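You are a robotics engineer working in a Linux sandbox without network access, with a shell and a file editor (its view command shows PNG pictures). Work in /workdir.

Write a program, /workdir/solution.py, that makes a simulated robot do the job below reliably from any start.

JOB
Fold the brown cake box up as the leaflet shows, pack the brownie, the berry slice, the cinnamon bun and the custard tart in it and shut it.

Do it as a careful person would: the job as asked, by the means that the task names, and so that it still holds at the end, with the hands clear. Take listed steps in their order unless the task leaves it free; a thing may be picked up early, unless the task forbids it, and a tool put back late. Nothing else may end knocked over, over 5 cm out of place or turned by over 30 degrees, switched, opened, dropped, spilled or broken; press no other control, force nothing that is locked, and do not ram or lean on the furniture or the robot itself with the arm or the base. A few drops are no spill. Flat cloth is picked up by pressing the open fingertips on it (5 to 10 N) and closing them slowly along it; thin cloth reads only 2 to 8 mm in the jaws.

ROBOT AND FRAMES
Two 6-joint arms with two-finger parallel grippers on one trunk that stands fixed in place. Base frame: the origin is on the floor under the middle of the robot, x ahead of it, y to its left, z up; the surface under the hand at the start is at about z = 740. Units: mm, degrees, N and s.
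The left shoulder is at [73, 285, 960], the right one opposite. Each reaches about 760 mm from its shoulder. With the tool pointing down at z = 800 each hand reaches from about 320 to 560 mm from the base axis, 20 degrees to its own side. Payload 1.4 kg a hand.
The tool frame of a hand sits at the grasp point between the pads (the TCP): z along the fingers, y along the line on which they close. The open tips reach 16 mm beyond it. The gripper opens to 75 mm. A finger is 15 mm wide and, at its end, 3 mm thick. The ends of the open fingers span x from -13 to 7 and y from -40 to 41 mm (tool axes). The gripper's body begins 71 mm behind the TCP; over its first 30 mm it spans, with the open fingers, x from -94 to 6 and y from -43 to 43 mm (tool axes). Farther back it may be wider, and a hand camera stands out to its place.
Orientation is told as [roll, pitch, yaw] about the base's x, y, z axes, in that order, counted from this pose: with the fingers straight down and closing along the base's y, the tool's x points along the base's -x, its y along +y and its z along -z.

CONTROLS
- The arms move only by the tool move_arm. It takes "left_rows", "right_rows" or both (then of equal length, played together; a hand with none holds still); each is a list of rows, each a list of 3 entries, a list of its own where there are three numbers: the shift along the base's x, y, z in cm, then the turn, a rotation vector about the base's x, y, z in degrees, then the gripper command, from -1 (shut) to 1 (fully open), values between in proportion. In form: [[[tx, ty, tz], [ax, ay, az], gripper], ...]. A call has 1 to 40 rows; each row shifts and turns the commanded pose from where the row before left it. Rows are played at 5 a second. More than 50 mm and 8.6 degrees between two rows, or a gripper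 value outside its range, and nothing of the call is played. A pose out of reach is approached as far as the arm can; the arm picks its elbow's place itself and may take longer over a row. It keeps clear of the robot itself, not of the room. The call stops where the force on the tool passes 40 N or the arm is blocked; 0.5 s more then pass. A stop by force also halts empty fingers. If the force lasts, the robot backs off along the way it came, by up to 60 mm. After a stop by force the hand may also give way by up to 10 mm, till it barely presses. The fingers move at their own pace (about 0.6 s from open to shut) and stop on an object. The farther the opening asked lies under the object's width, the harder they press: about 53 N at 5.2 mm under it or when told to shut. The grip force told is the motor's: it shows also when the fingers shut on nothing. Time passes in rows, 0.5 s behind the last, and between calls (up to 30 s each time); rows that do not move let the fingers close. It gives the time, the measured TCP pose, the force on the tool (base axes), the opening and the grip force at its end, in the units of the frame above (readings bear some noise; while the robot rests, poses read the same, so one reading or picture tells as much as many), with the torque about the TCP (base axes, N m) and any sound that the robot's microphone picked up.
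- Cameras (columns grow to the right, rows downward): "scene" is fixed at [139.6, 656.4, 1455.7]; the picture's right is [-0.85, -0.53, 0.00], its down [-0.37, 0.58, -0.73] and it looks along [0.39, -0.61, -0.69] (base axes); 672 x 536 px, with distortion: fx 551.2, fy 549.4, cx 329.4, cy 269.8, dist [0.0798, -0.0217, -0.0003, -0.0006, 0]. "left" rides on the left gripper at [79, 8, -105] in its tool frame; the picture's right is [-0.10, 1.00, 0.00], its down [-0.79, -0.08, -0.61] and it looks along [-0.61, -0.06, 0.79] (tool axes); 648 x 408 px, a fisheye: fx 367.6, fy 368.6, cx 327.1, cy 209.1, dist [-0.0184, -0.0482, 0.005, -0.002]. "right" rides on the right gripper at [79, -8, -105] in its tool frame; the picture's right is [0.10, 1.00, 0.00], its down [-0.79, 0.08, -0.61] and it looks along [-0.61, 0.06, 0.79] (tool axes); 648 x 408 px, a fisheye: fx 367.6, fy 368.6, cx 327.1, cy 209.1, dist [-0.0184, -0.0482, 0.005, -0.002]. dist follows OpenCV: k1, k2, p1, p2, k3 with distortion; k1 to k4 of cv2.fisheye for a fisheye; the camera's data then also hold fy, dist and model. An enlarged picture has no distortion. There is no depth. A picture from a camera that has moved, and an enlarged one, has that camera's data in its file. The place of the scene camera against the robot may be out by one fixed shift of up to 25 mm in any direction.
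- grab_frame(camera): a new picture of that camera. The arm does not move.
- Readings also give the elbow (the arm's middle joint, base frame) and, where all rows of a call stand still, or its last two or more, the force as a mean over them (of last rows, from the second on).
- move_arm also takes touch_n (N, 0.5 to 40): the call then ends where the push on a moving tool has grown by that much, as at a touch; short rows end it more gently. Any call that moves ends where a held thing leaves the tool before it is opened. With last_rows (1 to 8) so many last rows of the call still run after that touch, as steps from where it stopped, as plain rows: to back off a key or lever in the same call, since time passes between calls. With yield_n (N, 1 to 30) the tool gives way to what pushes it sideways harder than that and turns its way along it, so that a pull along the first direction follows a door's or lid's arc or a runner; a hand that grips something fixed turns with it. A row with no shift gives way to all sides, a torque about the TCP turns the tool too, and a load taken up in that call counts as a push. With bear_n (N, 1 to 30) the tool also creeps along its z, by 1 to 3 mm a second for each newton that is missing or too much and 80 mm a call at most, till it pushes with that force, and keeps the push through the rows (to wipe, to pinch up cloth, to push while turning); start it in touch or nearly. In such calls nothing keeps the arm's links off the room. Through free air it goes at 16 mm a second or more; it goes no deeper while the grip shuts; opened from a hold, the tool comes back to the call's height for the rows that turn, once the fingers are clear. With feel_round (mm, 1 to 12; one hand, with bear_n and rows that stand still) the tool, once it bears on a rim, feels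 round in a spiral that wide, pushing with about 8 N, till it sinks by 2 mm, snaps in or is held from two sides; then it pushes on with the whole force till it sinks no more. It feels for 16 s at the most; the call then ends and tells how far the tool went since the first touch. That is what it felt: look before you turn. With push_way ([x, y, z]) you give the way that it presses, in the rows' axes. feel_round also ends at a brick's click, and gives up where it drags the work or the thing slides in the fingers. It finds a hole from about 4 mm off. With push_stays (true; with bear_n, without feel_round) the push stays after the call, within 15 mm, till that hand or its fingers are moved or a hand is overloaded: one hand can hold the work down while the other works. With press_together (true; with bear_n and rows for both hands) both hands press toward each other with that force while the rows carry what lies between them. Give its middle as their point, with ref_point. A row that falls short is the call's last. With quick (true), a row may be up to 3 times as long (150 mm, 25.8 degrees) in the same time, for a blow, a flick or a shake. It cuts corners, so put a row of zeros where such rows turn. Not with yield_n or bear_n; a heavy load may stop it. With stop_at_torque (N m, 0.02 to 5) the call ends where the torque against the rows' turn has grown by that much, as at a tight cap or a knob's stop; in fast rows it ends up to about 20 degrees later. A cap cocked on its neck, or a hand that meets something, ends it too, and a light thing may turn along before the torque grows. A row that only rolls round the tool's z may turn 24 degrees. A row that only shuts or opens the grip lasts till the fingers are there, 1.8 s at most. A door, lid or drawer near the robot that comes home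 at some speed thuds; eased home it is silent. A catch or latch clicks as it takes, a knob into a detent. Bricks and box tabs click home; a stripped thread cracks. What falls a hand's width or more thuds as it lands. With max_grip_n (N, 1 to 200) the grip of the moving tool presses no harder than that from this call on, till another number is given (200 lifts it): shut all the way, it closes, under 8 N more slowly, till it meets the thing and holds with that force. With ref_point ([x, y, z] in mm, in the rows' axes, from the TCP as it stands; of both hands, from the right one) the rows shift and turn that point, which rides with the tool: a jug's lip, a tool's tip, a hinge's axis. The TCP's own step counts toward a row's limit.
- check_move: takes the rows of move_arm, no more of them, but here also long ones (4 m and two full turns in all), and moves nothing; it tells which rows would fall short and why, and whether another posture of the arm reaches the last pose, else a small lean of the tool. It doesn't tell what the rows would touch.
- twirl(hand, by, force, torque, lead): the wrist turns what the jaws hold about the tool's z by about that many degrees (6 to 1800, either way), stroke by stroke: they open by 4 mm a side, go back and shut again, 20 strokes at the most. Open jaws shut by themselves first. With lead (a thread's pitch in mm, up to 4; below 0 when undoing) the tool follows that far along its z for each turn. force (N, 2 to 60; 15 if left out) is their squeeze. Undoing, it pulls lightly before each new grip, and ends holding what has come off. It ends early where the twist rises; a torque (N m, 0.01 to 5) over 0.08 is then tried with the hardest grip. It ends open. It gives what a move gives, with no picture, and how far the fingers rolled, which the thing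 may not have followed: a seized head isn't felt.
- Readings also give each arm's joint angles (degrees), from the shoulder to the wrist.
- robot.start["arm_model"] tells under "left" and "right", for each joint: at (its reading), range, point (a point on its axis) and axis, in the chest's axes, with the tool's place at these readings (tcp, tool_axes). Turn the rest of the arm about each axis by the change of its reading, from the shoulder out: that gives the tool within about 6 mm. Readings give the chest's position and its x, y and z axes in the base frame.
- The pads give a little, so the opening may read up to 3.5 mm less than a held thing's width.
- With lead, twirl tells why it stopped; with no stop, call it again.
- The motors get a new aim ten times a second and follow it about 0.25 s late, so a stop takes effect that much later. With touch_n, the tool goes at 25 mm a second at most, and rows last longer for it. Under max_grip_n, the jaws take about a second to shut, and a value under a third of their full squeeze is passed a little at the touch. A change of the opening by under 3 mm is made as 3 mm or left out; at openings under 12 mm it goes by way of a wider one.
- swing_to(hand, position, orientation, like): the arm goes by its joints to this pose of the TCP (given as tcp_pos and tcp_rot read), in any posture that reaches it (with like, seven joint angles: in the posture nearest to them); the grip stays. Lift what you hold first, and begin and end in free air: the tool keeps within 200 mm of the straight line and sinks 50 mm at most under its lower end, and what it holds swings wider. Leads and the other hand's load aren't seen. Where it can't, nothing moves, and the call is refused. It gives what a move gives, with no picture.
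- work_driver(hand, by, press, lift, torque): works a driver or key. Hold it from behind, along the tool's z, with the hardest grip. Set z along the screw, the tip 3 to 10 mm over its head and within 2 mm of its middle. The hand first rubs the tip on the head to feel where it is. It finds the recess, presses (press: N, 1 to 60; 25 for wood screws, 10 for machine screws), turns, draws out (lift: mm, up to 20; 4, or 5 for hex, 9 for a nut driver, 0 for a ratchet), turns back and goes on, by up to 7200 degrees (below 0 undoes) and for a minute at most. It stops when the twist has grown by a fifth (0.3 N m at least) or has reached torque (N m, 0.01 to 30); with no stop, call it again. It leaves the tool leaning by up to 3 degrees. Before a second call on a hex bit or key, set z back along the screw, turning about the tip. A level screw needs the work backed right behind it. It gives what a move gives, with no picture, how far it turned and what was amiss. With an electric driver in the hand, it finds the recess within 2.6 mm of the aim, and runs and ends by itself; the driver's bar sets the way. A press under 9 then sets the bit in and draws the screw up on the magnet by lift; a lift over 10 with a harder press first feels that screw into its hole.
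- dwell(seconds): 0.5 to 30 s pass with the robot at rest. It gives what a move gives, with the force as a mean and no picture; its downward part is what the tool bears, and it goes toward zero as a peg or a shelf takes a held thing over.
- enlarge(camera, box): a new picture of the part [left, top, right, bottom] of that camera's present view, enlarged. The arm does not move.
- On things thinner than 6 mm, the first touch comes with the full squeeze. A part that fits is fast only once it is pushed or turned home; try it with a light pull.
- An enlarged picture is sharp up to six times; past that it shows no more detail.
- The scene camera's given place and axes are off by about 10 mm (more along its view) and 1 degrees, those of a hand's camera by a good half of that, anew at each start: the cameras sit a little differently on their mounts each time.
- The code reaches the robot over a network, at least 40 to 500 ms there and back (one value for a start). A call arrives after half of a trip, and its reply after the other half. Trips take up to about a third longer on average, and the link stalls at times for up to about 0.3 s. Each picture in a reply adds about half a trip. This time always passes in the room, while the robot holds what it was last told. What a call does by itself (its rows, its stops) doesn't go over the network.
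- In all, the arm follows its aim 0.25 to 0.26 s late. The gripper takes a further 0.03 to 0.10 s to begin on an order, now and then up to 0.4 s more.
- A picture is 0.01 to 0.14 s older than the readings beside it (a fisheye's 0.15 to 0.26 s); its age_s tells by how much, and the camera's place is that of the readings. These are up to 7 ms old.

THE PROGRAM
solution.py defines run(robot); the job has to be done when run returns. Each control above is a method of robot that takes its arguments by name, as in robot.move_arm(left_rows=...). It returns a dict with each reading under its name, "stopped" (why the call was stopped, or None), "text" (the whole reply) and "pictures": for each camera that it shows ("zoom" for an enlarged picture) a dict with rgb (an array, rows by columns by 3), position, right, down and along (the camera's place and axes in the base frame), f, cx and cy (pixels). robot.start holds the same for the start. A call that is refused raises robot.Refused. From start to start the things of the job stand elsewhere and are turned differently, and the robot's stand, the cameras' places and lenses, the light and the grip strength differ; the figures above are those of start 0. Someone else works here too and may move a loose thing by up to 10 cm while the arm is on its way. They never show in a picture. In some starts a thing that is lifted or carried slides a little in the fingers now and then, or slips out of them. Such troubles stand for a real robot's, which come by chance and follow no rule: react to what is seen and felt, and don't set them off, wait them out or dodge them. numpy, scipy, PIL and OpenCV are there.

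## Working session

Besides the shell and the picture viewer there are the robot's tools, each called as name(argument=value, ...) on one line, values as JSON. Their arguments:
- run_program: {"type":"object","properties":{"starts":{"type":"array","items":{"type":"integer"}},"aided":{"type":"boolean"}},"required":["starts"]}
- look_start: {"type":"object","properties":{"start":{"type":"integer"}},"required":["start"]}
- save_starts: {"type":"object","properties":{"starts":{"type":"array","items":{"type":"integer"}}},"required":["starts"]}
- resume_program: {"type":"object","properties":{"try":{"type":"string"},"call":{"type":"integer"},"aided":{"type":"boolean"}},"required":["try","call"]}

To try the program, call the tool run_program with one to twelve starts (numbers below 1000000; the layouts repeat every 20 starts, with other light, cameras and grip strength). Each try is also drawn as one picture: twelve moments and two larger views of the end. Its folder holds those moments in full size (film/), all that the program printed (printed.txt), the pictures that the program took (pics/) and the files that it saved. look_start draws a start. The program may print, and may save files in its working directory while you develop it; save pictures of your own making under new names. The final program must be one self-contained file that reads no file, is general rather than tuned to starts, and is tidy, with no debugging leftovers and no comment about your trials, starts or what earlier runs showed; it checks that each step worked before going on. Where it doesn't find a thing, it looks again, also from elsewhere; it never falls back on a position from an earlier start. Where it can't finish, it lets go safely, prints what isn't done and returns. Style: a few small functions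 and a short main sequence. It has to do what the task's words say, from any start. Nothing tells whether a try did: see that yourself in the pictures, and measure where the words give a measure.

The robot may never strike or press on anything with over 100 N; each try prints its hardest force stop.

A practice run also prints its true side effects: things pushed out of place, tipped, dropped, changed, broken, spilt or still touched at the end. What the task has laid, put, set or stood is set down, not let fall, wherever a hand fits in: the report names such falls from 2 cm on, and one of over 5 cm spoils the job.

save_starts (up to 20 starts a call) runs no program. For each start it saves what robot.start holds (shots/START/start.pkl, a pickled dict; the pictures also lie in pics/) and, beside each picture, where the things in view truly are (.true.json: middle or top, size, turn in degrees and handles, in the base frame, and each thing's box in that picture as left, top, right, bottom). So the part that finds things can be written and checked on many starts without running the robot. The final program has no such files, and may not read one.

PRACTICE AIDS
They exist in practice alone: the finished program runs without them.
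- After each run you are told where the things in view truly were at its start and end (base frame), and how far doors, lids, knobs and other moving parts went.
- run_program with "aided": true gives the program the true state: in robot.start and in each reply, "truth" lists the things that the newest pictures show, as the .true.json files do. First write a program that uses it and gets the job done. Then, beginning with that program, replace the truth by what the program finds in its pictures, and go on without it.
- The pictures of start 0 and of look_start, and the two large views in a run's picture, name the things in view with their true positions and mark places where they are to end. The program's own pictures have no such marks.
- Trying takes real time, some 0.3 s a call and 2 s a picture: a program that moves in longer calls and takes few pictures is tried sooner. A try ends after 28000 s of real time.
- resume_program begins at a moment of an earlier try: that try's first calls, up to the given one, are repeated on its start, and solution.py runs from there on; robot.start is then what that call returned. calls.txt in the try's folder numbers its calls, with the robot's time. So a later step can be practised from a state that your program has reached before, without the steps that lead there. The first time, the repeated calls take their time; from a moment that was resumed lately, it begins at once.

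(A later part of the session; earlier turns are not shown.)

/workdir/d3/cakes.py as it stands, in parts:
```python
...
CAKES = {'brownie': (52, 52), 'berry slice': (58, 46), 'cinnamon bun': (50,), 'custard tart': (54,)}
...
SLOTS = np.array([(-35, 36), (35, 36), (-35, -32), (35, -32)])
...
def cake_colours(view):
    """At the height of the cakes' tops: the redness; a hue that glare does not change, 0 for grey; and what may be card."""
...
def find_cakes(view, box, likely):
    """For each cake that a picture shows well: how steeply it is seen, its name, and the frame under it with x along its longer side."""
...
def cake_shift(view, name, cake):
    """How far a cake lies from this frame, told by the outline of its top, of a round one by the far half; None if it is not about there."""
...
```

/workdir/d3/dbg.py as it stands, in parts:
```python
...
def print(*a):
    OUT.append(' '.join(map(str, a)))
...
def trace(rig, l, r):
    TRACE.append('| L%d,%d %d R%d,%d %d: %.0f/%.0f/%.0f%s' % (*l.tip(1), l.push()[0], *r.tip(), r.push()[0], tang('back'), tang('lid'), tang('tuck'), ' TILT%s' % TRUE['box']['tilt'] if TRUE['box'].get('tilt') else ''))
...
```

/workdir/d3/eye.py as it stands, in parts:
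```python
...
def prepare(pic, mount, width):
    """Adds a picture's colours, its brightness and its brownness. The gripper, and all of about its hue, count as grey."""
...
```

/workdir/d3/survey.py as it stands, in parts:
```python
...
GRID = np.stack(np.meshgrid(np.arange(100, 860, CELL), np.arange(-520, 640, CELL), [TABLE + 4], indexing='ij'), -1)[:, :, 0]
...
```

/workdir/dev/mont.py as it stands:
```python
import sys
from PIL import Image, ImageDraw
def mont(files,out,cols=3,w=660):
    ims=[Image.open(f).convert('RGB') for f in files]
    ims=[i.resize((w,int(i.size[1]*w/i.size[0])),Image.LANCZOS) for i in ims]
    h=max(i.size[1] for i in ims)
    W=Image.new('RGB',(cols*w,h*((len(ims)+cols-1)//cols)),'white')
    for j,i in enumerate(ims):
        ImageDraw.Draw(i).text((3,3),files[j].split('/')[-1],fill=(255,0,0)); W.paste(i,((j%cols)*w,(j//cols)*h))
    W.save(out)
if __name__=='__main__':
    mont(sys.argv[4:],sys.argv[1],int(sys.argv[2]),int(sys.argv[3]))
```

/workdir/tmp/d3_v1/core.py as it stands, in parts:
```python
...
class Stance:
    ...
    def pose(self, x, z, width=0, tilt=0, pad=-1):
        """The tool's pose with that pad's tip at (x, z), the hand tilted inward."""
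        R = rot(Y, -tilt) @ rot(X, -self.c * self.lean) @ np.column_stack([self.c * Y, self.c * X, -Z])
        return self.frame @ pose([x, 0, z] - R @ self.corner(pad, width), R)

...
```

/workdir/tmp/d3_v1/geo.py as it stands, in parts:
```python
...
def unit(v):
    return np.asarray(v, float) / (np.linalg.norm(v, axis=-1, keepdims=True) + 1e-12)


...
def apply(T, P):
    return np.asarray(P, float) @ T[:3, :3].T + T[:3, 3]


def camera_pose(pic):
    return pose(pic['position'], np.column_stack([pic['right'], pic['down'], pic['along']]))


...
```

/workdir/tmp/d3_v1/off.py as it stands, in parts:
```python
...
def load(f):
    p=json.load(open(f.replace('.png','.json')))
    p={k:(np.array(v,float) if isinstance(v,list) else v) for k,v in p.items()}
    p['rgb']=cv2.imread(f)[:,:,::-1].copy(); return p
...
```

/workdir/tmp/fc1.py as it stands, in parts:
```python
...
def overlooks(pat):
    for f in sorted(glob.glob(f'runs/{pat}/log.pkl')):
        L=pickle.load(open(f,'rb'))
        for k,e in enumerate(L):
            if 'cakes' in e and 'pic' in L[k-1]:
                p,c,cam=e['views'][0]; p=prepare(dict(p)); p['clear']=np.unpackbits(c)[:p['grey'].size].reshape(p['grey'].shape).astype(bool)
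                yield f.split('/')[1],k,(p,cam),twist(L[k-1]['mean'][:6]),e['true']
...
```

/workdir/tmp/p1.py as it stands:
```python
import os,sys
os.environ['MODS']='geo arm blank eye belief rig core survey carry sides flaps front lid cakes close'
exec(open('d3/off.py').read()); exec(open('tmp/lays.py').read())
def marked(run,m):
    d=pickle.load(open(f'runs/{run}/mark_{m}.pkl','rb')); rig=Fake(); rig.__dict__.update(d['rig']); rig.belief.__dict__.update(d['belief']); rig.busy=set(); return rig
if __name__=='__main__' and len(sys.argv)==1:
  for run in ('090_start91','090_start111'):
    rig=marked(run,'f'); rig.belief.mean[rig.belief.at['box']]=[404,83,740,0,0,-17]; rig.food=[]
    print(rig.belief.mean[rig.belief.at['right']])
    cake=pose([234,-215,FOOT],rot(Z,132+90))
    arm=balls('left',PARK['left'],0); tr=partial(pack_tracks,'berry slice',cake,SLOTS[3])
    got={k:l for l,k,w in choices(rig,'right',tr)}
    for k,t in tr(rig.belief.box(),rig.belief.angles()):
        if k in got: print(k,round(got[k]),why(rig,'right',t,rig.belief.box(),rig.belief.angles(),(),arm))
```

run_program(starts=[352,375,376,362,367,348])

```text
start 352: the program ran to its end; ended at 377 s after 219 calls; force stops 0; side effects: none; picture: runs/121_start352/film.png
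truly, at the start (base frame, mm): brown cake box middle [398.0, 190.0, 741.0], turned -8.0 degrees; brownie middle [411.0, -222.0, 759.0], turned 86.0 degrees; brown cake box inside top [398.0, 192.0, 743.0], turned -8.0 degrees; berry slice middle [421.0, -134.0, 759.0], turned 80.0 degrees; cinnamon bun middle [505.0, -232.0, 761.0], turned 103.0 degrees; custard tart middle [513.0, -145.0, 759.0], turned 83.0 degrees; brown cake box left front ear middle [270.0, 90.0, 741.0], turned to -0.0 degrees (shut 90.0, open 0.0); brown cake box front wall middle [381.0, 74.0, 741.0], turned to -0.0 degrees (shut 90.0, open 0.0); brown cake box wall top middle [377.0, 45.0, 741.0], turned to -0.0 degrees (shut 90.0, open 0.0); brown cake box left side middle [287.0, 206.0, 741.0], turned to 0.0 degrees (shut 90.0, open 0.0); brown cake box inner wall middle [373.0, 17.0, 741.0], turned to 0.0 degrees (shut 90.0, open 0.0); brown cake box right front ear middle [492.0, 57.0, 741.0], turned to -0.0 degrees (shut 90.0, open 0.0); brown cake box right side middle [509.0, 174.0, 741.0], turned to 0.0 degrees (shut 90.0, open 0.0); serving slate middle [462.0, -183.0, 744.0], turned 83.0 degrees; brown cake box left back ear middle [305.0, 322.0, 741.0], turned to 0.0 degrees (shut 90.0, open 0.0); brown cake box back wall middle [415.0, 306.0, 741.0], turned to -0.0 degrees (shut 90.0, open 0.0)
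truly, at the end (base frame, mm): brown cake box middle [398.0, 190.0, 741.0], turned -8.0 degrees; brownie middle [402.0, -221.0, 759.0], turned 86.0 degrees; brown cake box inside top [398.0, 192.0, 743.0], turned -8.0 degrees; berry slice middle [418.0, -134.0, 759.0], turned 82.0 degrees; cinnamon bun middle [506.0, -230.0, 761.0], turned 105.0 degrees; custard tart middle [516.0, -144.0, 759.0], turned 78.0 degrees; serving slate middle [462.0, -183.0, 744.0], turned 83.0 degrees; brown cake box right front ear middle [492.0, 57.0, 741.0], turned to -0.0 degrees (shut 90.0, open 0.0); brown cake box inner wall middle [373.0, 17.0, 741.0], turned to 0.0 degrees (shut 90.0, open 0.0); brown cake box left lid wing middle [331.0, 435.0, 741.0], turned to 0.0 degrees (shut 90.0, open 0.0); brown cake box wall top middle [377.0, 45.0, 741.0], turned to -0.0 degrees (shut 90.0, open 0.0); brown cake box front wall middle [381.0, 74.0, 741.0], turned to -0.0 degrees (shut 90.0, open 0.0); brown cake box lid flap middle [448.0, 523.0, 741.0], turned to 0.0 degrees (shut 90.0, open 0.0); brown cake box lid middle [432.0, 417.0, 741.0], turned to 0.0 degrees (shut 90.0, open 0.0); brown cake box left back ear middle [305.0, 322.0, 741.0], turned to 0.0 degrees (shut 90.0, open 0.0); brown cake box right side middle [509.0, 174.0, 741.0], turned to 0.0 degrees (shut 90.0, open 0.0)
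truly, parts that move: brown cake box left front ear turns from 90 (shut) to 0 (open) degrees: -0 at the start, -0 to -0 on the way, -0 at the end; brown cake box front wall turns from 90 (shut) to 0 (open) degrees: -0 at the start, -0 to -0 on the way, -0 at the end; brown cake box wall top turns from 90 (shut) to 0 (open) degrees: -0 at the start, -0 to -0 on the way, -0 at the end; brown cake box left side turns from 90 (shut) to 0 (open) degrees: 0 at the start, 0 to 0 on the way, 0 at the end; brown cake box inner wall turns from 90 (shut) to 0 (open) degrees: 0 at the start, 0 to 0 on the way, 0 at the end; brown cake box right front ear turns from 90 (shut) to 0 (open) degrees: -0 at the start, -0 to -0 on the way, -0 at the end; brown cake box right side turns from 90 (shut) to 0 (open) degrees: 0 at the start, 0 to 0 on the way, 0 at the end; brown cake box left back ear turns from 90 (shut) to 0 (open) degrees: 0 at the start, 0 to 0 on the way, 0 at the end
| 0 retries

start 375: the program ran to its end; ended at 394 s after 205 calls; force stops 0; side effects: custard tart broken; custard tart was let fall 2 cm into its place; picture: runs/121_start375/film.png
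truly, at the start (base frame, mm): brown cake box middle [407.0, 178.0, 741.0], turned 9.0 degrees; brownie middle [573.0, -217.0, 759.0], turned 178.0 degrees; brown cake box inside top [407.0, 180.0, 743.0], turned 9.0 degrees; berry slice middle [484.0, -211.0, 759.0], turned 172.0 degrees; cinnamon bun middle [579.0, -124.0, 761.0], turned -165.0 degrees; custard tart middle [491.0, -119.0, 759.0], turned 175.0 degrees; brown cake box left side middle [297.0, 161.0, 741.0], turned to 0.0 degrees (shut 90.0, open 0.0); brown cake box left front ear middle [315.0, 45.0, 741.0], turned to -0.0 degrees (shut 90.0, open 0.0); brown cake box front wall middle [425.0, 62.0, 741.0], turned to -0.0 degrees (shut 90.0, open 0.0); brown cake box wall top middle [430.0, 34.0, 741.0], turned to -0.0 degrees (shut 90.0, open 0.0); brown cake box left back ear middle [279.0, 276.0, 741.0], turned to 0.0 degrees (shut 90.0, open 0.0); brown cake box inner wall middle [434.0, 6.0, 741.0], turned to 0.0 degrees (shut 90.0, open 0.0); brown cake box back wall middle [389.0, 294.0, 741.0], turned to -0.0 degrees (shut 90.0, open 0.0); brown cake box right side middle [518.0, 196.0, 741.0], turned to 0.0 degrees (shut 90.0, open 0.0); brown cake box right front ear middle [536.0, 80.0, 741.0], turned to -0.0 degrees (shut 90.0, open 0.0); brown cake box right back ear middle [500.0, 311.0, 741.0], turned to 0.0 degrees (shut 90.0, open 0.0)
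truly, at the end (base frame, mm): brown cake box middle [407.0, 178.0, 741.0], turned 9.0 degrees; brownie middle [545.0, -188.0, 759.0], turned 176.0 degrees; brown cake box inside top [407.0, 180.0, 743.0], turned 9.0 degrees; berry slice middle [487.0, -213.0, 759.0], turned 172.0 degrees; cinnamon bun middle [577.0, -133.0, 761.0], turned -171.0 degrees; custard tart middle [490.0, -119.0, 759.0], turned 169.0 degrees; brown cake box inner wall middle [434.0, 6.0, 741.0], turned to 0.0 degrees (shut 90.0, open 0.0); serving slate middle [532.0, -168.0, 744.0], turned 175.0 degrees; brown cake box wall top middle [430.0, 34.0, 741.0], turned to -0.0 degrees (shut 90.0, open 0.0); brown cake box front wall middle [425.0, 62.0, 741.0], turned to -0.0 degrees (shut 90.0, open 0.0); brown cake box right front ear middle [536.0, 80.0, 741.0], turned to -0.0 degrees (shut 90.0, open 0.0); brown cake box left front ear middle [315.0, 45.0, 741.0], turned to -0.0 degrees (shut 90.0, open 0.0); brown cake box lid flap middle [355.0, 511.0, 741.0], turned to 0.0 degrees (shut 90.0, open 0.0); brown cake box left lid wing middle [271.0, 392.0, 741.0], turned to 0.0 degrees (shut 90.0, open 0.0); brown cake box lid middle [372.0, 405.0, 741.0], turned to 0.0 degrees (shut 90.0, open 0.0); brown cake box right side middle [518.0, 196.0, 741.0], turned to 0.0 degrees (shut 90.0, open 0.0)
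truly, parts that move: brown cake box left side turns from 90 (shut) to 0 (open) degrees: 0 at the start, 0 to 0 on the way, 0 at the end; brown cake box left front ear turns from 90 (shut) to 0 (open) degrees: -0 at the start, -0 to -0 on the way, -0 at the end; brown cake box front wall turns from 90 (shut) to 0 (open) degrees: -0 at the start, -0 to -0 on the way, -0 at the end; brown cake box wall top turns from 90 (shut) to 0 (open) degrees: -0 at the start, -0 to -0 on the way, -0 at the end; brown cake box left back ear turns from 90 (shut) to 0 (open) degrees: 0 at the start, 0 to 0 on the way, 0 at the end; brown cake box inner wall turns from 90 (shut) to 0 (open) degrees: 0 at the start, 0 to 0 on the way, 0 at the end; brown cake box back wall turns from 90 (shut) to 0 (open) degrees: -0 at the start, -0 to -0 on the way, -0 at the end; brown cake box right side turns from 90 (shut) to 0 (open) degrees: 0 at the start, 0 to 0 on the way, 0 at the end
| 1 retries

start 376: the program ran to its end; ended at 412 s after 231 calls; force stops 0; side effects: cinnamon bun broken; picture: runs/121_start376/film.png
truly, at the start (base frame, mm): brown cake box middle [338.0, 130.0, 741.0], turned -20.0 degrees; brownie middle [301.0, -254.0, 759.0], turned 14.0 degrees; brown cake box inside top [339.0, 131.0, 743.0], turned -20.0 degrees; berry slice middle [388.0, -236.0, 759.0], turned 8.0 degrees; cinnamon bun middle [320.0, -346.0, 761.0], turned 31.0 degrees; custard tart middle [406.0, -327.0, 759.0], turned 11.0 degrees; brown cake box wall top middle [289.0, -8.0, 741.0], turned to -0.0 degrees (shut 90.0, open 0.0); brown cake box front wall middle [299.0, 19.0, 741.0], turned to -0.0 degrees (shut 90.0, open 0.0); brown cake box inner wall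 middle [280.0, -35.0, 741.0], turned to 0.0 degrees (shut 90.0, open 0.0); serving slate middle [354.0, -290.0, 744.0], turned 11.0 degrees; brown cake box left front ear middle [193.0, 57.0, 741.0], turned to -0.0 degrees (shut 90.0, open 0.0); brown cake box right front ear middle [404.0, -19.0, 741.0], turned to -0.0 degrees (shut 90.0, open 0.0); brown cake box left side middle [233.0, 168.0, 741.0], turned to 0.0 degrees (shut 90.0, open 0.0); brown cake box right side middle [444.0, 92.0, 741.0], turned to 0.0 degrees (shut 90.0, open 0.0); brown cake box back wall middle [378.0, 240.0, 741.0], turned to -0.0 degrees (shut 90.0, open 0.0); brown cake box left back ear middle [272.0, 277.0, 741.0], turned to 0.0 degrees (shut 90.0, open 0.0)
truly, at the end (base frame, mm): brown cake box middle [338.0, 130.0, 741.0], turned -20.0 degrees; brownie middle [302.0, -254.0, 759.0], turned 13.0 degrees; brown cake box inside top [339.0, 131.0, 743.0], turned -20.0 degrees; berry slice middle [381.0, -239.0, 759.0], turned 6.0 degrees; cinnamon bun middle [311.0, -342.0, 761.0], turned 31.0 degrees; custard tart middle [403.0, -332.0, 759.0], turned 12.0 degrees; serving slate middle [354.0, -290.0, 744.0], turned 11.0 degrees; brown cake box left lid wing middle [320.0, 383.0, 741.0], turned to 0.0 degrees (shut 90.0, open 0.0); brown cake box right front ear middle [404.0, -19.0, 741.0], turned to -0.0 degrees (shut 90.0, open 0.0); brown cake box inner wall middle [280.0, -35.0, 741.0], turned to 0.0 degrees (shut 90.0, open 0.0); brown cake box lid flap middle [451.0, 447.0, 741.0], turned to 0.0 degrees (shut 90.0, open 0.0); brown cake box wall top middle [289.0, -8.0, 741.0], turned to -0.0 degrees (shut 90.0, open 0.0); brown cake box lid middle [415.0, 346.0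, 741.0], turned to 0.0 degrees (shut 90.0, open 0.0); brown cake box left back ear middle [272.0, 277.0, 741.0], turned to 0.0 degrees (shut 90.0, open 0.0); brown cake box front wall middle [299.0, 19.0, 741.0], turned to -0.0 degrees (shut 90.0, open 0.0); brown cake box back wall middle [378.0, 240.0, 741.0], turned to -0.0 degrees (shut 90.0, open 0.0)
truly, parts that move: brown cake box wall top turns from 90 (shut) to 0 (open) degrees: -0 at the start, -0 to -0 on the way, -0 at the end; brown cake box front wall turns from 90 (shut) to 0 (open) degrees: -0 at the start, -0 to -0 on the way, -0 at the end; brown cake box inner wall turns from 90 (shut) to 0 (open) degrees: 0 at the start, 0 to 0 on the way, 0 at the end; brown cake box left front ear turns from 90 (shut) to 0 (open) degrees: -0 at the start, -0 to -0 on the way, -0 at the end; brown cake box right front ear turns from 90 (shut) to 0 (open) degrees: -0 at the start, -0 to -0 on the way, -0 at the end; brown cake box left side turns from 90 (shut) to 0 (open) degrees: 0 at the start, 0 to 0 on the way, 0 at the end; brown cake box right side turns from 90 (shut) to 0 (open) degrees: 0 at the start, 0 to 0 on the way, 0 at the end; brown cake box back wall turns from 90 (shut) to 0 (open) degrees: -0 at the start, -0 to -0 on the way, -0 at the end
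| 0 retries

start 362: the program ran to its end; ended at 418 s after 266 calls; force stops 0; side effects: cinnamon bun broken; picture: runs/121_start362/film.png
truly, at the start (base frame, mm): brown cake box middle [469.0, 113.0, 741.0], turned 15.0 degrees; brownie middle [667.0, -244.0, 759.0], turned 168.0 degrees; brown cake box inside top [469.0, 115.0, 743.0], turned 15.0 degrees; berry slice middle [581.0, -222.0, 759.0], turned 162.0 degrees; cinnamon bun middle [690.0, -153.0, 761.0], turned -175.0 degrees; custard tart middle [604.0, -132.0, 759.0], turned 165.0 degrees; brown cake box left side middle [361.0, 84.0, 741.0], turned to 0.0 degrees (shut 90.0, open 0.0); brown cake box left back ear middle [331.0, 196.0, 741.0], turned to 0.0 degrees (shut 90.0, open 0.0); brown cake box left front ear middle [392.0, -30.0, 741.0], turned to -0.0 degrees (shut 90.0, open 0.0); brown cake box back wall middle [438.0, 226.0, 741.0], turned to -0.0 degrees (shut 90.0, open 0.0); brown cake box front wall middle [500.0, 0.0, 741.0], turned to -0.0 degrees (shut 90.0, open 0.0); brown cake box left lid wing middle [310.0, 311.0, 741.0], turned to 0.0 degrees (shut 90.0, open 0.0); brown cake box wall top middle [508.0, -28.0, 741.0], turned to -0.0 degrees (shut 90.0, open 0.0); brown cake box inner wall middle [515.0, -55.0, 741.0], turned to 0.0 degrees (shut 90.0, open 0.0); brown cake box lid middle [409.0, 334.0, 741.0], turned to 0.0 degrees (shut 90.0, open 0.0); brown cake box right side middle [578.0, 143.0, 741.0], turned to 0.0 degrees (shut 90.0, open 0.0)
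truly, at the end (base frame, mm): brown cake box middle [469.0, 113.0, 741.0], turned 15.0 degrees; brownie middle [655.0, -245.0, 759.0], turned 168.0 degrees; brown cake box inside top [469.0, 115.0, 743.0], turned 15.0 degrees; berry slice middle [580.0, -223.0, 759.0], turned 161.0 degrees; cinnamon bun middle [674.0, -152.0, 761.0], turned -165.0 degrees; custard tart middle [605.0, -138.0, 759.0], turned 160.0 degrees; brown cake box inner wall middle [515.0, -55.0, 741.0], turned to 0.0 degrees (shut 90.0, open 0.0); serving slate middle [636.0, -189.0, 744.0], turned 165.0 degrees; brown cake box wall top middle [508.0, -28.0, 741.0], turned to -0.0 degrees (shut 90.0, open 0.0); brown cake box front wall middle [500.0, 0.0, 741.0], turned to -0.0 degrees (shut 90.0, open 0.0); brown cake box right front ear middle [608.0, 29.0, 741.0], turned to -0.0 degrees (shut 90.0, open 0.0); brown cake box left front ear middle [392.0, -30.0, 741.0], turned to -0.0 degrees (shut 90.0, open 0.0); brown cake box right side middle [578.0, 143.0, 741.0], turned to 0.0 degrees (shut 90.0, open 0.0); brown cake box lid flap middle [381.0, 438.0, 741.0], turned to 0.0 degrees (shut 90.0, open 0.0); brown cake box left side middle [361.0, 84.0, 741.0], turned to 0.0 degrees (shut 90.0, open 0.0); brown cake box left lid wing middle [310.0, 311.0, 741.0], turned to 0.0 degrees (shut 90.0, open 0.0)
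truly, parts that move: brown cake box left side turns from 90 (shut) to 0 (open) degrees: 0 at the start, 0 to 0 on the way, 0 at the end; brown cake box left back ear turns from 90 (shut) to 0 (open) degrees: 0 at the start, 0 to 0 on the way, 0 at the end; brown cake box left front ear turns from 90 (shut) to 0 (open) degrees: -0 at the start, -0 to -0 on the way, -0 at the end; brown cake box back wall turns from 90 (shut) to 0 (open) degrees: -0 at the start, -0 to -0 on the way, -0 at the end; brown cake box front wall turns from 90 (shut) to 0 (open) degrees: -0 at the start, -0 to -0 on the way, -0 at the end; brown cake box left lid wing turns from 90 (shut) to 0 (open) degrees: 0 at the start, 0 to 0 on the way, 0 at the end; brown cake box wall top turns from 90 (shut) to 0 (open) degrees: -0 at the start, -0 to -0 on the way, -0 at the end; brown cake box inner wall turns from 90 (shut) to 0 (open) degrees: 0 at the start, 0 to 0 on the way, 0 at the end
| 0 retries

start 367: the program ran to its end; ended at 250 s after 146 calls; force stops 0; side effects: none; picture: runs/121_start367/film.png
truly, at the start (base frame, mm): brown cake box middle [458.0, 45.0, 741.0], turned -2.0 degrees; brownie middle [534.0, -316.0, 759.0], turned -176.0 degrees; brown cake box inside top [458.0, 47.0, 743.0], turned -2.0 degrees; berry slice middle [445.0, -317.0, 759.0], turned 178.0 degrees; cinnamon bun middle [533.0, -222.0, 761.0], turned -159.0 degrees; custard tart middle [445.0, -224.0, 759.0], turned -179.0 degrees; brown cake box left side middle [346.0, 49.0, 741.0], turned to 0.0 degrees (shut 90.0, open 0.0); brown cake box left front ear middle [343.0, -69.0, 741.0], turned to -0.0 degrees (shut 90.0, open 0.0); brown cake box left back ear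 middle [350.0, 165.0, 741.0], turned to 0.0 degrees (shut 90.0, open 0.0); brown cake box inner wall middle [453.0, -129.0, 741.0], turned to 0.0 degrees (shut 90.0, open 0.0); serving slate middle [489.0, -270.0, 744.0], turned -179.0 degrees; brown cake box wall top middle [454.0, -101.0, 741.0], turned to -0.0 degrees (shut 90.0, open 0.0); brown cake box front wall middle [455.0, -72.0, 741.0], turned to -0.0 degrees (shut 90.0, open 0.0); brown cake box back wall middle [462.0, 163.0, 741.0], turned to -0.0 degrees (shut 90.0, open 0.0); brown cake box left lid wing middle [363.0, 281.0, 741.0], turned to 0.0 degrees (shut 90.0, open 0.0); brown cake box right front ear middle [567.0, -75.0, 741.0], turned to -0.0 degrees (shut 90.0, open 0.0)
truly, at the end (base frame, mm): brown cake box middle [458.0, 45.0, 741.0], turned -2.0 degrees; brownie middle [536.0, -316.0, 759.0], turned -177.0 degrees; brown cake box inside top [458.0, 47.0, 743.0], turned -2.0 degrees; berry slice middle [445.0, -321.0, 759.0], turned 180.0 degrees; cinnamon bun middle [534.0, -224.0, 761.0], turned -156.0 degrees; custard tart middle [444.0, -224.0, 759.0], turned -179.0 degrees; brown cake box inner wall middle [453.0, -129.0, 741.0], turned to 0.0 degrees (shut 90.0, open 0.0); serving slate middle [489.0, -270.0, 744.0], turned -179.0 degrees; brown cake box wall top middle [454.0, -101.0, 741.0], turned to -0.0 degrees (shut 90.0, open 0.0); brown cake box front wall middle [455.0, -72.0, 741.0], turned to -0.0 degrees (shut 90.0, open 0.0); brown cake box left front ear middle [343.0, -69.0, 741.0], turned to -0.0 degrees (shut 90.0, open 0.0); brown cake box right front ear middle [567.0, -75.0, 741.0], turned to -0.0 degrees (shut 90.0, open 0.0); brown cake box left side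 middle [346.0, 49.0, 741.0], turned to 0.0 degrees (shut 90.0, open 0.0); brown cake box right side middle [570.0, 42.0, 741.0], turned to 0.0 degrees (shut 90.0, open 0.0); brown cake box lid flap middle [468.0, 382.0, 741.0], turned to 0.0 degrees (shut 90.0, open 0.0); brown cake box left lid wing middle [363.0, 281.0, 741.0], turned to 0.0 degrees (shut 90.0, open 0.0)
truly, parts that move: brown cake box left side turns from 90 (shut) to 0 (open) degrees: 0 at the start, 0 to 0 on the way, 0 at the end; brown cake box left front ear turns from 90 (shut) to 0 (open) degrees: -0 at the start, -0 to -0 on the way, -0 at the end; brown cake box left back ear turns from 90 (shut) to 0 (open) degrees: 0 at the start, 0 to 0 on the way, 0 at the end; brown cake box inner wall turns from 90 (shut) to 0 (open) degrees: 0 at the start, 0 to 0 on the way, 0 at the end; brown cake box wall top turns from 90 (shut) to 0 (open) degrees: -0 at the start, -0 to -0 on the way, -0 at the end; brown cake box front wall turns from 90 (shut) to 0 (open) degrees: -0 at the start, -0 to -0 on the way, -0 at the end; brown cake box back wall turns from 90 (shut) to 0 (open) degrees: -0 at the start, -0 to -0 on the way, -0 at the end; brown cake box left lid wing turns from 90 (shut) to 0 (open) degrees: 0 at the start, 0 to 0 on the way, 0 at the end
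| 0 retries

start 348: the program ran to its end; ended at 418 s after 240 calls; force stops 0; side effects: brownie broken; picture: runs/121_start348/film.png
truly, at the start (base frame, mm): brown cake box middle [421.0, 246.0, 741.0], turned -10.0 degrees; brownie middle [485.0, -137.0, 759.0], turned -7.0 degrees; brown cake box inside top [421.0, 247.0, 743.0], turned -10.0 degrees; berry slice middle [573.0, -152.0, 759.0], turned -13.0 degrees; cinnamon bun middle [469.0, -230.0, 761.0], turned 10.0 degrees; custard tart middle [556.0, -244.0, 759.0], turned -10.0 degrees; brown cake box inner wall middle [389.0, 74.0, 741.0], turned to 0.0 degrees (shut 90.0, open 0.0); brown cake box wall top middle [394.0, 102.0, 741.0], turned to -0.0 degrees (shut 90.0, open 0.0); brown cake box left front ear middle [290.0, 150.0, 741.0], turned to -0.0 degrees (shut 90.0, open 0.0); brown cake box front wall middle [400.0, 130.0, 741.0], turned to -0.0 degrees (shut 90.0, open 0.0); serving slate middle [521.0, -191.0, 744.0], turned -10.0 degrees; brown cake box left side middle [311.0, 266.0, 741.0], turned to 0.0 degrees (shut 90.0, open 0.0); brown cake box right front ear middle [510.0, 110.0, 741.0], turned to -0.0 degrees (shut 90.0, open 0.0); brown cake box right side middle [531.0, 225.0, 741.0], turned to 0.0 degrees (shut 90.0, open 0.0); brown cake box left back ear middle [332.0, 381.0, 741.0], turned to 0.0 degrees (shut 90.0, open 0.0); brown cake box back wall middle [442.0, 361.0, 741.0], turned to -0.0 degrees (shut 90.0, open 0.0)
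truly, at the end (base frame, mm): brown cake box middle [421.0, 246.0, 741.0], turned -10.0 degrees; brownie middle [497.0, -138.0, 759.0], turned -8.0 degrees; brown cake box inside top [421.0, 247.0, 743.0], turned -10.0 degrees; berry slice middle [565.0, -152.0, 759.0], turned -13.0 degrees; cinnamon bun middle [466.0, -230.0, 761.0], turned 10.0 degrees; custard tart middle [555.0, -244.0, 759.0], turned -10.0 degrees; serving slate middle [521.0, -191.0, 744.0], turned -10.0 degrees; brown cake box left lid wing middle [363.0, 493.0, 741.0], turned to 0.0 degrees (shut 90.0, open 0.0); brown cake box left back ear middle [332.0, 381.0, 741.0], turned to 0.0 degrees (shut 90.0, open 0.0); brown cake box lid middle [463.0, 471.0, 741.0], turned to 0.0 degrees (shut 90.0, open 0.0); brown cake box lid flap middle [482.0, 577.0, 741.0], turned to 0.0 degrees (shut 90.0, open 0.0); brown cake box back wall middle [442.0, 361.0, 741.0], turned to -0.0 degrees (shut 90.0, open 0.0); brown cake box left side middle [311.0, 266.0, 741.0], turned to 0.0 degrees (shut 90.0, open 0.0); brown cake box inner wall middle [389.0, 74.0, 741.0], turned to 0.0 degrees (shut 90.0, open 0.0); brown cake box right front ear middle [510.0, 110.0, 741.0], turned to -0.0 degrees (shut 90.0, open 0.0); brown cake box right lid wing middle [564.0, 456.0, 741.0], turned to 0.0 degrees (shut 90.0, open 0.0)
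truly, parts that move: brown cake box inner wall turns from 90 (shut) to 0 (open) degrees: 0 at the start, 0 to 0 on the way, 0 at the end; brown cake box wall top turns from 90 (shut) to 0 (open) degrees: -0 at the start, -0 to -0 on the way, -0 at the end; brown cake box left front ear turns from 90 (shut) to 0 (open) degrees: -0 at the start, -0 to -0 on the way, -0 at the end; brown cake box front wall turns from 90 (shut) to 0 (open) degrees: -0 at the start, -0 to -0 on the way, -0 at the end; brown cake box left side turns from 90 (shut) to 0 (open) degrees: 0 at the start, 0 to 0 on the way, 0 at the end; brown cake box right front ear turns from 90 (shut) to 0 (open) degrees: -0 at the start, -0 to -0 on the way, -0 at the end; brown cake box right side turns from 90 (shut) to 0 (open) degrees: 0 at the start, 0 to 0 on the way, 0 at the end; brown cake box left back ear turns from 90 (shut) to 0 (open) degrees: 0 at the start, 0 to 0 on the way, 0 at the end
| 0 retries
```

```bash
cd /workdir; cat > tmp/gh.py <<'EOF'
import sys,glob,numpy as np
A=[]
for r in sorted(glob.glob('runs/%s_*'%sys.argv[1])):
    for l in open(r+'/trace.txt'):
        w=l.split()
        if w and w[0]=='H':
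            a=np.array([[float(x) for x in t.split('/')] for t in w[2:]]); A.append(a)
            if np.ptp(a[:4,0])>1 or abs(a[4,0]-a[5,0])>1 or a[3,0]-a[4,0]>5.5 or a[:,1].max()>4.5: print(r[-3:],l.strip())
A=np.array(A); print(len(A))
f=A[:,:2,1].mean(1); g=A[:,2:4,1].mean(1)
for lo,hi in ((0,.5),(.5,.8),(.8,1.2),(1.2,1.8),(1.8,9)):
    m=(f>=lo)&(f<hi); print(lo,hi,m.sum(),'air',np.percentile(g[m],[0,10,50]).round(1),'more closing',np.percentile((A[:,3,0]-A[:,4,0])[m],[10,50,90,100]).round(1),'end f',np.percentile(A[m,4,1],[0,10,50,90,100]).round(1))
EOF
python3 tmp/gh.py 121
```

```text
348 H bro 49.0/1.0 49.0/0.6 49.3/3.1 49.1/2.2 41.8/7.4 41.8/1.4
348 H bro 41.7/1.6 41.7/1.0 41.5/13.8 42.2/0.9 37.1/3.5 37.2/4.6
348 H ber 48.1/4.2 48.1/4.4 48.1/3.8 48.1/4.2 48.1/4.7 48.1/3.7
348 H cin 50.8/0.8 50.8/1.0 50.8/1.0 50.8/0.2 21.4/0.0 74.6/0.2
348 H cus 51.2/0.9 51.2/1.3 51.2/0.4 51.2/0.5 19.2/0.0 75.0/0.0
352 H ber 43.4/1.2 43.4/0.9 43.4/1.1 43.4/1.3 0.0/0.1 74.7/0.0
352 H cin 51.7/0.2 51.7/0.7 51.7/0.7 51.7/0.6 16.6/0.1 74.5/0.1
352 H cus 50.4/1.7 50.4/0.8 50.4/0.7 50.4/0.8 8.5/0.1 75.1/0.1
362 H cin 50.0/0.7 50.0/0.6 50.0/0.5 50.0/0.9 41.4/4.8 41.1/2.3
362 H cin 34.4/5.3 34.4/3.6 34.4/3.9 34.4/3.2 34.4/3.8 34.4/4.1
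362 H cin 39.2/0.8 39.2/1.0 38.9/0.0 38.9/0.0 0.0/9.3 74.7/0.1
362 H cus 50.7/0.7 50.7/1.0 50.7/0.8 50.7/0.6 0.0/0.1 75.1/0.0
367 H bro 49.4/0.8 49.4/0.5 49.4/0.8 49.4/0.5 7.8/0.1 74.9/0.1
367 H ber 43.4/0.9 43.4/1.2 43.4/0.7 43.4/1.6 0.0/20.9 75.0/0.0
367 H cin 51.4/0.2 51.4/0.4 51.4/0.7 51.4/0.5 7.0/0.0 74.7/0.1
367 H cus 51.4/1.1 51.4/1.2 51.4/1.1 51.4/0.8 18.6/0.1 74.6/0.0
375 H ber 53.6/1.0 53.6/0.9 53.6/1.5 53.6/0.7 8.6/0.1 74.9/0.1
375 H cin 50.8/0.5 50.8/0.9 50.8/0.9 50.8/0.0 0.0/16.0 74.9/0.0
375 H cus 49.7/1.3 49.7/0.4 49.7/1.0 49.7/1.3 36.0/10.6 41.4/13.2
375 H cus 37.4/4.3 37.4/4.3 37.4/5.0 37.4/4.0 37.4/4.4 37.4/3.9
375 H cus 41.8/1.1 41.8/1.4 41.8/1.2 41.8/1.1 4.3/0.1 74.9/0.1
376 H bro 49.5/0.4 49.5/0.9 49.7/1.5 49.7/3.3 25.7/0.0 75.0/0.1
376 H ber 55.0/2.5 55.0/1.3 55.0/0.3 55.0/1.0 16.1/0.0 75.0/0.2
376 H cin 50.6/0.6 50.6/0.5 50.6/1.0 50.6/0.6 42.7/5.8 42.0/0.1
376 H cin 37.8/5.1 37.8/4.7 37.8/5.0 37.8/4.5 37.8/4.8 37.8/4.2
376 H cin 44.0/0.5 44.0/0.7 44.0/0.5 44.0/0.6 7.5/0.1 74.6/0.0
376 H cus 50.8/1.1 50.8/1.0 50.8/1.0 50.8/0.3 18.7/0.2 74.8/0.1
111
0 0.5 4 air [0.6 0.6 1.5] more closing [ 0.  17.6 41.6 44.4] end f [0.  0.  1.2 2.4 2.5]
0.5 0.8 10 air [0.4 0.5 0.9] more closing [ 0.2  8.2 42.5 50.8] end f [ 0.   0.1  2.8  6.8 16. ]
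0.8 1.2 24 air [0.  0.6 1.2] more closing [ 0.   4.4 43.4 50.7] end f [ 0.   0.1  2.4  8.7 20.9]
1.2 1.8 31 air [0.8 1.2 1.6] more closing [ 0.   0.   4.  41.9] end f [0.1 1.  1.5 2.6 3.5]
1.8 9 42 air [0.6 1.8 2.2] more closing [ 0.   0.   0.  38.9] end f [0.  1.5 2.3 3.8 4.8]
```

```bash
cd /workdir && cat > tmp/gs2.py <<'EOF'
import sys,glob,numpy as np,collections
D=collections.defaultdict(list)
for r in sorted(glob.glob('runs/%s_*'%sys.argv[1])):
    C=collections.defaultdict(list)
    for l in open(r+'/trace.txt'):
        w=l.split()
        if w and w[0]=='G': C[w[1]]+=[(w[2],*map(float,t.split('/'))) for t in w[3:]]
    for k,v in C.items():
        a=np.array([x[1:] for x in v]); w0=np.median(a[:,0]+a[:,1]/0.47)
        for x in v: D[x[0]].append(w0-x[1])
for k,v in D.items(): print(k,len(v),np.histogram(v,np.arange(-1,14))[0])
EOF
python3 tmp/gs2.py 120
```

```text
first 28 [ 0  1  5  3  3 10  5  1  0  0  0  0  0  0]
1 280 [ 4 26 61 66 45 49 24  2  1  2  0  0  0  0]
1.5 280 [ 0  0 11 45 43 59 72 36  6  4  4  0  0  0]
2 168 [ 0  0  1 10 24 47 48 24  8  5  1  0  0  0]
```

```bash
cd /workdir && ls -t tmp/*.py | head -30 | tr '\n' ' '; echo; cat tmp/fc2.py | head -60; cat d3/off.py; ls runs/119_start373/pics | tail -8; ls runs/*/log.pkl | wc -l
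```

```text
tmp/gs2.py tmp/gh.py tmp/gs.py tmp/final_v7.py tmp/su5.py tmp/wg2.py tmp/wg1.py tmp/su4.py tmp/su2.py tmp/lays.py tmp/survey_v6.py tmp/su1.py tmp/su3.py tmp/peek.py tmp/final_v6.py tmp/lg.py tmp/e.py tmp/tl.py tmp/final_v5.py tmp/q.py tmp/final_v4.py tmp/final_v3.py tmp/sv.py tmp/rp.py tmp/final_v2.py tmp/wb3.py tmp/wb2.py tmp/wb1.py tmp/verify.py tmp/final_v1.py 
exec(open('tmp/fc1.py').read().split("\nif __name__")[0])
S={n:[] for n in CAKES}
for run,k,view,box,true in overlooks('09[12]_*'):
    if run=='092_start120': continue
    red,hue,card=col=cake_colours(view); found={n:f for _,n,f in find_cakes(view,box,np.ones(red.shape,bool))}
    for n in CAKES:
        if n not in true: continue
        c=np.array(true[n]['centre']); c[2]=TABLE+4
        if n in found and np.linalg.norm((found[n][:3,3]-c)[:2])<30:
            c=found[n][:3,3].copy(); c[2]=TABLE+4
            f,half=frame_round(GRID[patches(cake_top(col,n,c,box))[0]]); lo,hi=HUES[n]
            share=cv2.blur(((hue>lo)&(hue<=hi)&~card).astype(float),(13,13))[np.linalg.norm(GRID-c,axis=2)<10].max()
            S[n].append([*(np.sort(2*half+9)-sorted(CAKES[n])),share])
        elif np.isfinite(red[np.linalg.norm(GRID-c,axis=2)<45]).all() and unit(view[1][:3,3]-c)[2]>0.75: print('miss',run,k,n,end='; ')
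for n in S: a=np.array(S[n]); print('\n',n,len(a),'min',a.min(0),'med',np.median(a,0),'max',a.max(0),end='')
import json,pickle,os,sys,time
_d='/workdir/d3'
for _f in os.environ.get('MODS','geo').split(): exec(open(f'{_d}/{_f}.py').read())
np.set_printoptions(precision=2,suppress=True,linewidth=170)
def load(f):
    p=json.load(open(f.replace('.png','.json')))
    p={k:(np.array(v,float) if isinstance(v,list) else v) for k,v in p.items()}
    p['rgb']=cv2.imread(f)[:,:,::-1].copy(); return p
def save(f,rgb): cv2.imwrite(f,np.ascontiguousarray(rgb[:,:,::-1]))
def start(i):
    s=pickle.load(open(f'/workdir/shots/{i}/start.pkl','rb')); th={}
    for c in('scene','left','right'):
        for x in json.load(open(f'/workdir/shots/{i}/pics/000_{c}.true.json'))['things']: th[x['name'].replace('brown cake box','').strip()]=x
    return s,th
def sheet(ims,cols,f,scale=1):
    ims=[cv2.resize(i,None,fx=scale,fy=scale,interpolation=cv2.INTER_AREA) if scale!=1 else i for i in ims]
    h=max(i.shape[0] for i in ims);w=max(i.shape[1] for i in ims)
    W=np.full((h*((len(ims)+cols-1)//cols),w*cols,3),255,np.uint8)
    for k,i in enumerate(ims): W[k//cols*h:k//cols*h+i.shape[0],k%cols*w:k%cols*w+i.shape[1]]=i if i.ndim==3 else i[...,None]
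    save(f,W)
def dots(im,uv,col=(0,255,255),r=1):
    for p in uv:
        if np.all(np.abs(p)<5000): cv2.circle(im,tuple((p*8).astype(int).tolist()),int(r*8),col,-1,cv2.LINE_AA,3)
    return im
def tool_of(r,h): return pose(r[h+'_tcp_pos'],Rotation.from_euler('xyz',r[h+'_tcp_rot'],degrees=True).as_matrix()@DOWN)
class Fake:
    failed_key=None
    def __init__(s): s.leaflet,s.food,s.cakes,s.table_edge,s.busy,s.belief,s.slate=[],[],{},0,set(),Belief(),None
    def width(s,h): return 0
def B(x,y,yaw): return pose([x,y,740],rot(Z,yaw))
def angs(**k):
    a={n:0 for n in CREASES}
    for n in CREASES:
        for key,v in k.items():
            if key in (n, n[0]): a[n]=v
    return a
def why(rig,hand,track,box,A,moving,arm):
    worst={}
    for i,part in enumerate(track):
        for j,(T,w) in enumerate(part):
            q=ik(hand,T)
            if np.isnan(q[0]): worst['reach']=(-99,i,j); continue
            b=balls(hand,q,w); palm=b[:-11][b[:-11,3]>12]; m=np.minimum(q-LOW,HIGH-q)
            d={'j%d'%(k+1):3*m[k] for k in range(6)}
            d.update(elbow=2*(q[2]-30),body=clearance(b[:-3],BODY+rig.leaflet+rig.food),card=3*clearance(b,cards(box,A,moving if i else ())),arm=gap(b,arm)-35,own=gap(palm,b[-3:]),table=(palm[:,2]-palm[:,3]).min()-TABLE+10)
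            for k,v in d.items():
                if v<worst.get(k,(30,))[0]: worst[k]=(v,i,j)
    return ' '.join('%s %.0f@%d.%d'%(k,*v) for k,v in sorted(worst.items(),key=lambda x:x[1][0])[:3])

def said(*a): pass
591_right.json
591_right.png
595_left.json
595_left.png
604_right.json
604_right.png
621_left.json
621_left.png
168
```

```bash
cd /workdir && sed -n 1,86p d3/survey.py
```

```text
# ---------------------------------------------------------------- the table

CELL = 3.0
GRID = np.stack(np.meshgrid(np.arange(100, 860, CELL), np.arange(-520, 640, CELL), [TABLE + 4], indexing='ij'), -1)[:, :, 0]


def top_view(views, grid):
    """The colours at a grid of points, each from the nearest camera that shows it, as shares of the table's colour; else NaN."""
    colours, nearest = np.full(grid.shape, np.nan), np.full(grid.shape[:2], np.inf)
    for pic, camera in views:
        P = apply(inv(camera), grid)
        far, uv = np.linalg.norm(P, axis=2), project(pic, P)
        seen = (sample(np.pad(pic['clear'], 1).astype(np.float32), uv + 1) > 0.99) & (P[..., 2] > 0.6 * far)
        rgb = sample(pic['colour'], uv) + 5
        plain = rgb[seen & (np.ptp(rgb, axis=2) < 0.2 * rgb.mean(2)) & (far < 1.3 * far[seen].min(initial=999) + 20)]
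        if len(plain) > 200:
            use = seen & (far < nearest)
            colours[grown(use, 1)] = np.nan  # a seam is no edge
            colours[use], nearest[use] = rgb[use] / np.median(plain[plain[:, 1] >= np.percentile(plain[:, 1], 35)], axis=0), far[use]
    return colours


def frame_round(points):
    """The frame and the half sizes of the smallest rectangle round points on the table."""
    middle, size, turn = cv2.minAreaRect(points[:, :2].astype(np.float32))
    return pose([*middle, TABLE], rot(Z, turn)), np.array(size) / 2


def best_frame(turns, *parts):
    """The score and the frame at which rectangles on the table, each given as (marks, least x, most x, half width), cover the best marks."""
    def fit(turn):
        x, y, _ = np.moveaxis((GRID[:161, :161] - GRID[80, 80]) @ rot(Z, turn), 2, 0)
        shapes = [(np.nan_to_num(1.0 * marks), (x > least) & (x < most) & (np.abs(y) < half)) for marks, least, most, half in parts]
        score = sum(cv2.filter2D(marks, -1, shape / shape.sum(), borderType=cv2.BORDER_CONSTANT).clip(max=1) for marks, shape in shapes)
        return score.max(), at_height(pose(GRID.reshape(-1, 3)[score.argmax()], rot(Z, turn)), TABLE)

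    return first_best(map(fit, turns), np.inf)


def slate_in(colours, vivid, bare):
    """The score and the frame of the slate: dark grey, with bright and vivid cakes on it."""
    dark = np.where(vivid > 0.3, 0, np.clip(-3 * np.log(colours.mean(2)) - 1, -1, 1))
    return best_frame(range(0, 180, 6), (dark * bare, -85, 85, 95), (25 * ((vivid > 0.5) & (colours[..., 0] > 0.9)), -75, 75, 85))


def leaflets_in(rise, vivid, bare):
    """The leaflet as a solid, if there is one: it leans back from a straight, bright edge with drawings behind it."""
    edge = np.clip(10 * cv2.dilate(np.nan_to_num(rise), np.ones((3, 1), np.uint8)), 0, 1.3) - 0.3 * np.isfinite(rise)
    score, frame = best_frame(range(-40, 41), (edge * (bare & (vivid < 0.3)), -3, 3, 210), (vivid > 0.3, 30, 150, 190))
    return [block([-5, -225, -50], [150, 225, 290], frame @ pose(R=rot(Y, 15)))] if score > 0.5 else []


def table_edge_in(rise, bare, start):
    """The x, toward the robot from start, where the brightness first changes all along y."""
    change, counted, x = cv2.dilate(np.nan_to_num(np.abs(rise)), np.ones((5, 1), np.uint8)), bare & grown(np.isfinite(rise), -2), GRID[:, 0, 0]
    share = ((change > 0.07) & counted).sum(1) / (counted.sum(1) + 40)
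    return x[(x < start) & (share > 0.5)].max(initial=x[0]) - 7


def furnish(rig, views):
    """Finds the slate, the leaflet and the table's edge in pictures of the table. False if the slate is in doubt."""
    colours, box = top_view(views, GRID), rig.belief.box()
    local = np.dstack([apply(inv(box), GRID)[..., :2], np.ones(GRID.shape[:2] + (2,))])
    bare = np.all([(local @ planes.T).max(2) > 12 for planes, _, _ in SHAPES.values()], axis=0)
    vivid = np.ptp(colours, axis=2) / colours.max(2) * bare
    rise = cv2.filter2D(np.log(colours.mean(2)), -1, np.array([-0.5, -0.5, 0.5, 0.5]))
    score, rig.slate = slate_in(colours, vivid, bare)
    bare &= np.abs(apply(inv(rig.slate), GRID)).max(2) > 110
    rig.food = [block([-88, -98, 0], [88, 98, 9], rig.slate), block([-78, -86, 0], [78, 86, 35], rig.slate)]
    rig.leaflet = leaflets_in(rise, vivid, bare & (GRID[..., 0] > box[0, 3]))
    rig.table_edge = table_edge_in(rise, bare, box[0, 3] - 40)
    return score > 0.7


def table_views(rig, more_turn=0):
    """Goes over the table with the hand cameras; gives each picture with its camera's pose, and whether it showed the box."""
    for hand, x, y, turn in (('left', 370, 260, -90), ('left', 370, 450, -90), ('left', 370, 80, -90), ('right', 370, -80, -75), ('right', 400, -280, 0)):
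        if hand not in rig.busy:
            park(rig, OTHER[hand])
            travel(rig, hand, ik(hand, pose([x, y, TABLE + 225], rot(Z, turn + more_turn) @ DOWN)), 75)
            found = rig.look(hand, shifted=0, spans=(0, 130) if rig.belief.spread('box')[0] < 50 else (250,))
            yield rig.view, found
```

```bash
cd /workdir && cat tmp/fc1.py; python3 dev/mont.py tmp/m.png 2 648 runs/119_start373/pics/{589,591}_right.png; cat runs/119_start373/pics/589_right.json
```

```text
import glob
exec(open('tmp/p1.py').read().split("if __name__")[0])
def overlooks(pat):
    for f in sorted(glob.glob(f'runs/{pat}/log.pkl')):
        L=pickle.load(open(f,'rb'))
        for k,e in enumerate(L):
            if 'cakes' in e and 'pic' in L[k-1]:
                p,c,cam=e['views'][0]; p=prepare(dict(p)); p['clear']=np.unpackbits(c)[:p['grey'].size].reshape(p['grey'].shape).astype(bool)
                yield f.split('/')[1],k,(p,cam),twist(L[k-1]['mean'][:6]),e['true']
if __name__=='__main__':
  ims=[]
  for run,k,view,box,true in overlooks('092_start120'):
    c=np.array(true['cinnamon bun']['centre']); 
    if c[1]<100: continue
    red,hue,card=col=cake_colours(view)
    i,j=np.unravel_index(np.linalg.norm(GRID-c,axis=2).argmin(),GRID.shape[:2]); s=np.s_[i-18:i+19,j-18:j+19]
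    if not np.isfinite(red[i,j]): continue
    found={n for _,n,f in find_cakes(view,box,np.ones(red.shape,bool))}
    raw=sample(view[0]['colour'],project(view[0],apply(inv(view[1]),GRID[s]+24*Z)))
    top=cake_top(col,'cinnamon bun',GRID[i,j],box)
    a=cv2.resize(np.clip(raw*1.5,0,255).astype(np.uint8),None,fx=4,fy=4,interpolation=0)
    b=cv2.resize(np.dstack([top[s]*255,((hue>.1)&(hue<.37)&~card)[s]*200,card[s]*150]).astype(np.uint8),None,fx=4,fy=4,interpolation=0)
    im=np.hstack([a,b]); cv2.putText(im,'%d %s'%(k,'cinnamon bun' in found),(2,12),0,0.45,(0,255,255)); ims.append(im)
    tv=top_view([view],GRID+24*Z); print(k,'cinnamon bun' in found,found,'hue',np.percentile(hue[i-6:i+7,j-6:j+7],[10,50,90]),'b/r',np.percentile((tv[...,2]/tv[...,0])[i-6:i+7,j-6:j+7],[10,50,90]),'steep %.2f'%unit(view[1][:3,3]-c)[2]) if len(ims)<9 else 0
  sheet(ims[:16],4,'tmp/m.png')
{"position": [335.8, 33.4, 1061.7], "right": [0.5314, 0.8103, 0.247], "down": [0.7825, -0.5813, 0.2231], "along": [0.3244, 0.0748, -0.943], "f": 367.6, "cx": 327.1, "cy": 209.1, "fy": 368.6, "dist": [-0.0184, -0.0482, 0.005, -0.002], "model": "fisheye", "age_s": 0.231}
```

View /workdir/tmp/m.png

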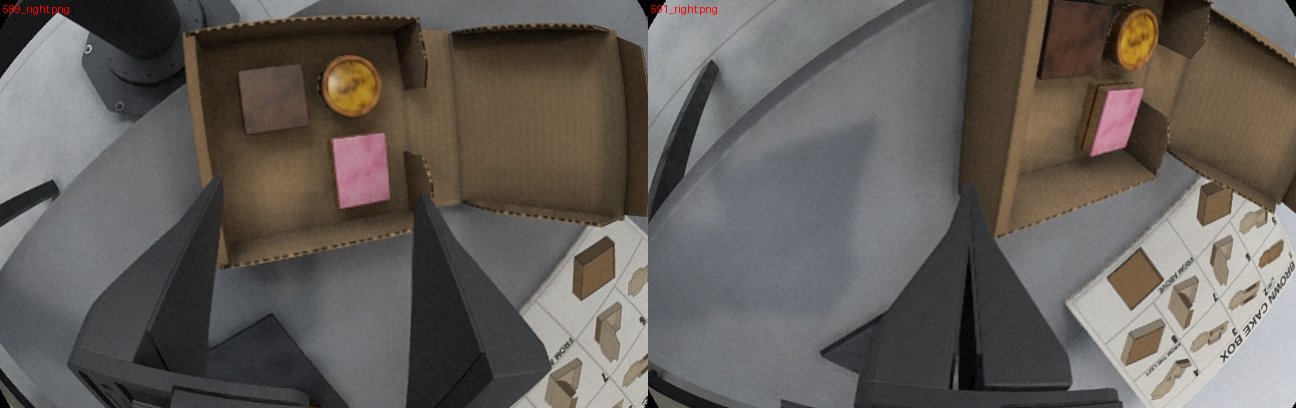

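```bash
cd /workdir && cat > tmp/fc3.py <<'EOF'
exec(open('tmp/fc1.py').read().split("\nif __name__")[0])
def rough(red,near):
    l=np.log(red); d=np.abs(l-cv2.filter2D(l,-1,np.ones((5,5))/25))
    return np.nanmean(d[np.linalg.norm(GRID-near,axis=2)<24])
p=load('runs/119_start373/pics/589_right.png'); p=prepare(p); cam=camera_pose(p)
view=(p,cam); red=cake_colours(view)[0]
for s,n,f in find_cakes(view,B(350,80,-25),np.ones(red.shape,bool)): print(n,f[:2,3],round(rough(red,f[:3,3]),3),cake_shift(view,n,f))
S={n:[] for n in list(CAKES)+['floor','false']}; rng=np.random.default_rng(0)
for run,k,view,box,true in overlooks(sys.argv[1]):
    if rng.random()<0.5: continue
    red=cake_colours(view)[0]; found={n:f for _,n,f in find_cakes(view,box,np.ones(red.shape,bool))}
    for n,f in found.items():
        if n in true:
            ok=np.linalg.norm(f[:2,3]-true[n]['centre'][:2])<30
            S[n if ok else 'false'].append((rough(red,f[:3,3]),cake_shift(view,n,f) is not None))
    if all(n in true for n in CAKES):
      for slot in SLOTS:
        c=apply(box,[*slot,4])
        if min(np.linalg.norm(c[:2]-true[n]['centre'][:2]) for n in CAKES)>55 and np.isfinite(red[np.linalg.norm(GRID-c,axis=2)<28]).all() and unit(view[1][:3,3]-c)[2]>0.7: S['floor'].append((rough(red,c),cake_shift(view,'cinnamon bun',pose(c+3*Z)) is not None))
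np.set_printoptions(precision=3)
for n,v in S.items():
    if v: v=np.array(v); print(n,len(v),np.percentile(v[:,0],[0,2,10,50,90,98,100]),v[:,1].mean().round(2))
EOF
time python3 tmp/fc3.py '09*' 2>&1 | tail -20
```

```text
Traceback (most recent call last):
  File "/workdir/tmp/fc3.py", line 5, in <module>
    p=load('runs/119_start373/pics/589_right.png'); p=prepare(p); cam=camera_pose(p)
                                                      ~~~~~~~^^^
TypeError: prepare() missing 2 required positional arguments: 'mount' and 'width'
real	0m0.473s
user	0m0.524s
sys	0m0.082s
```

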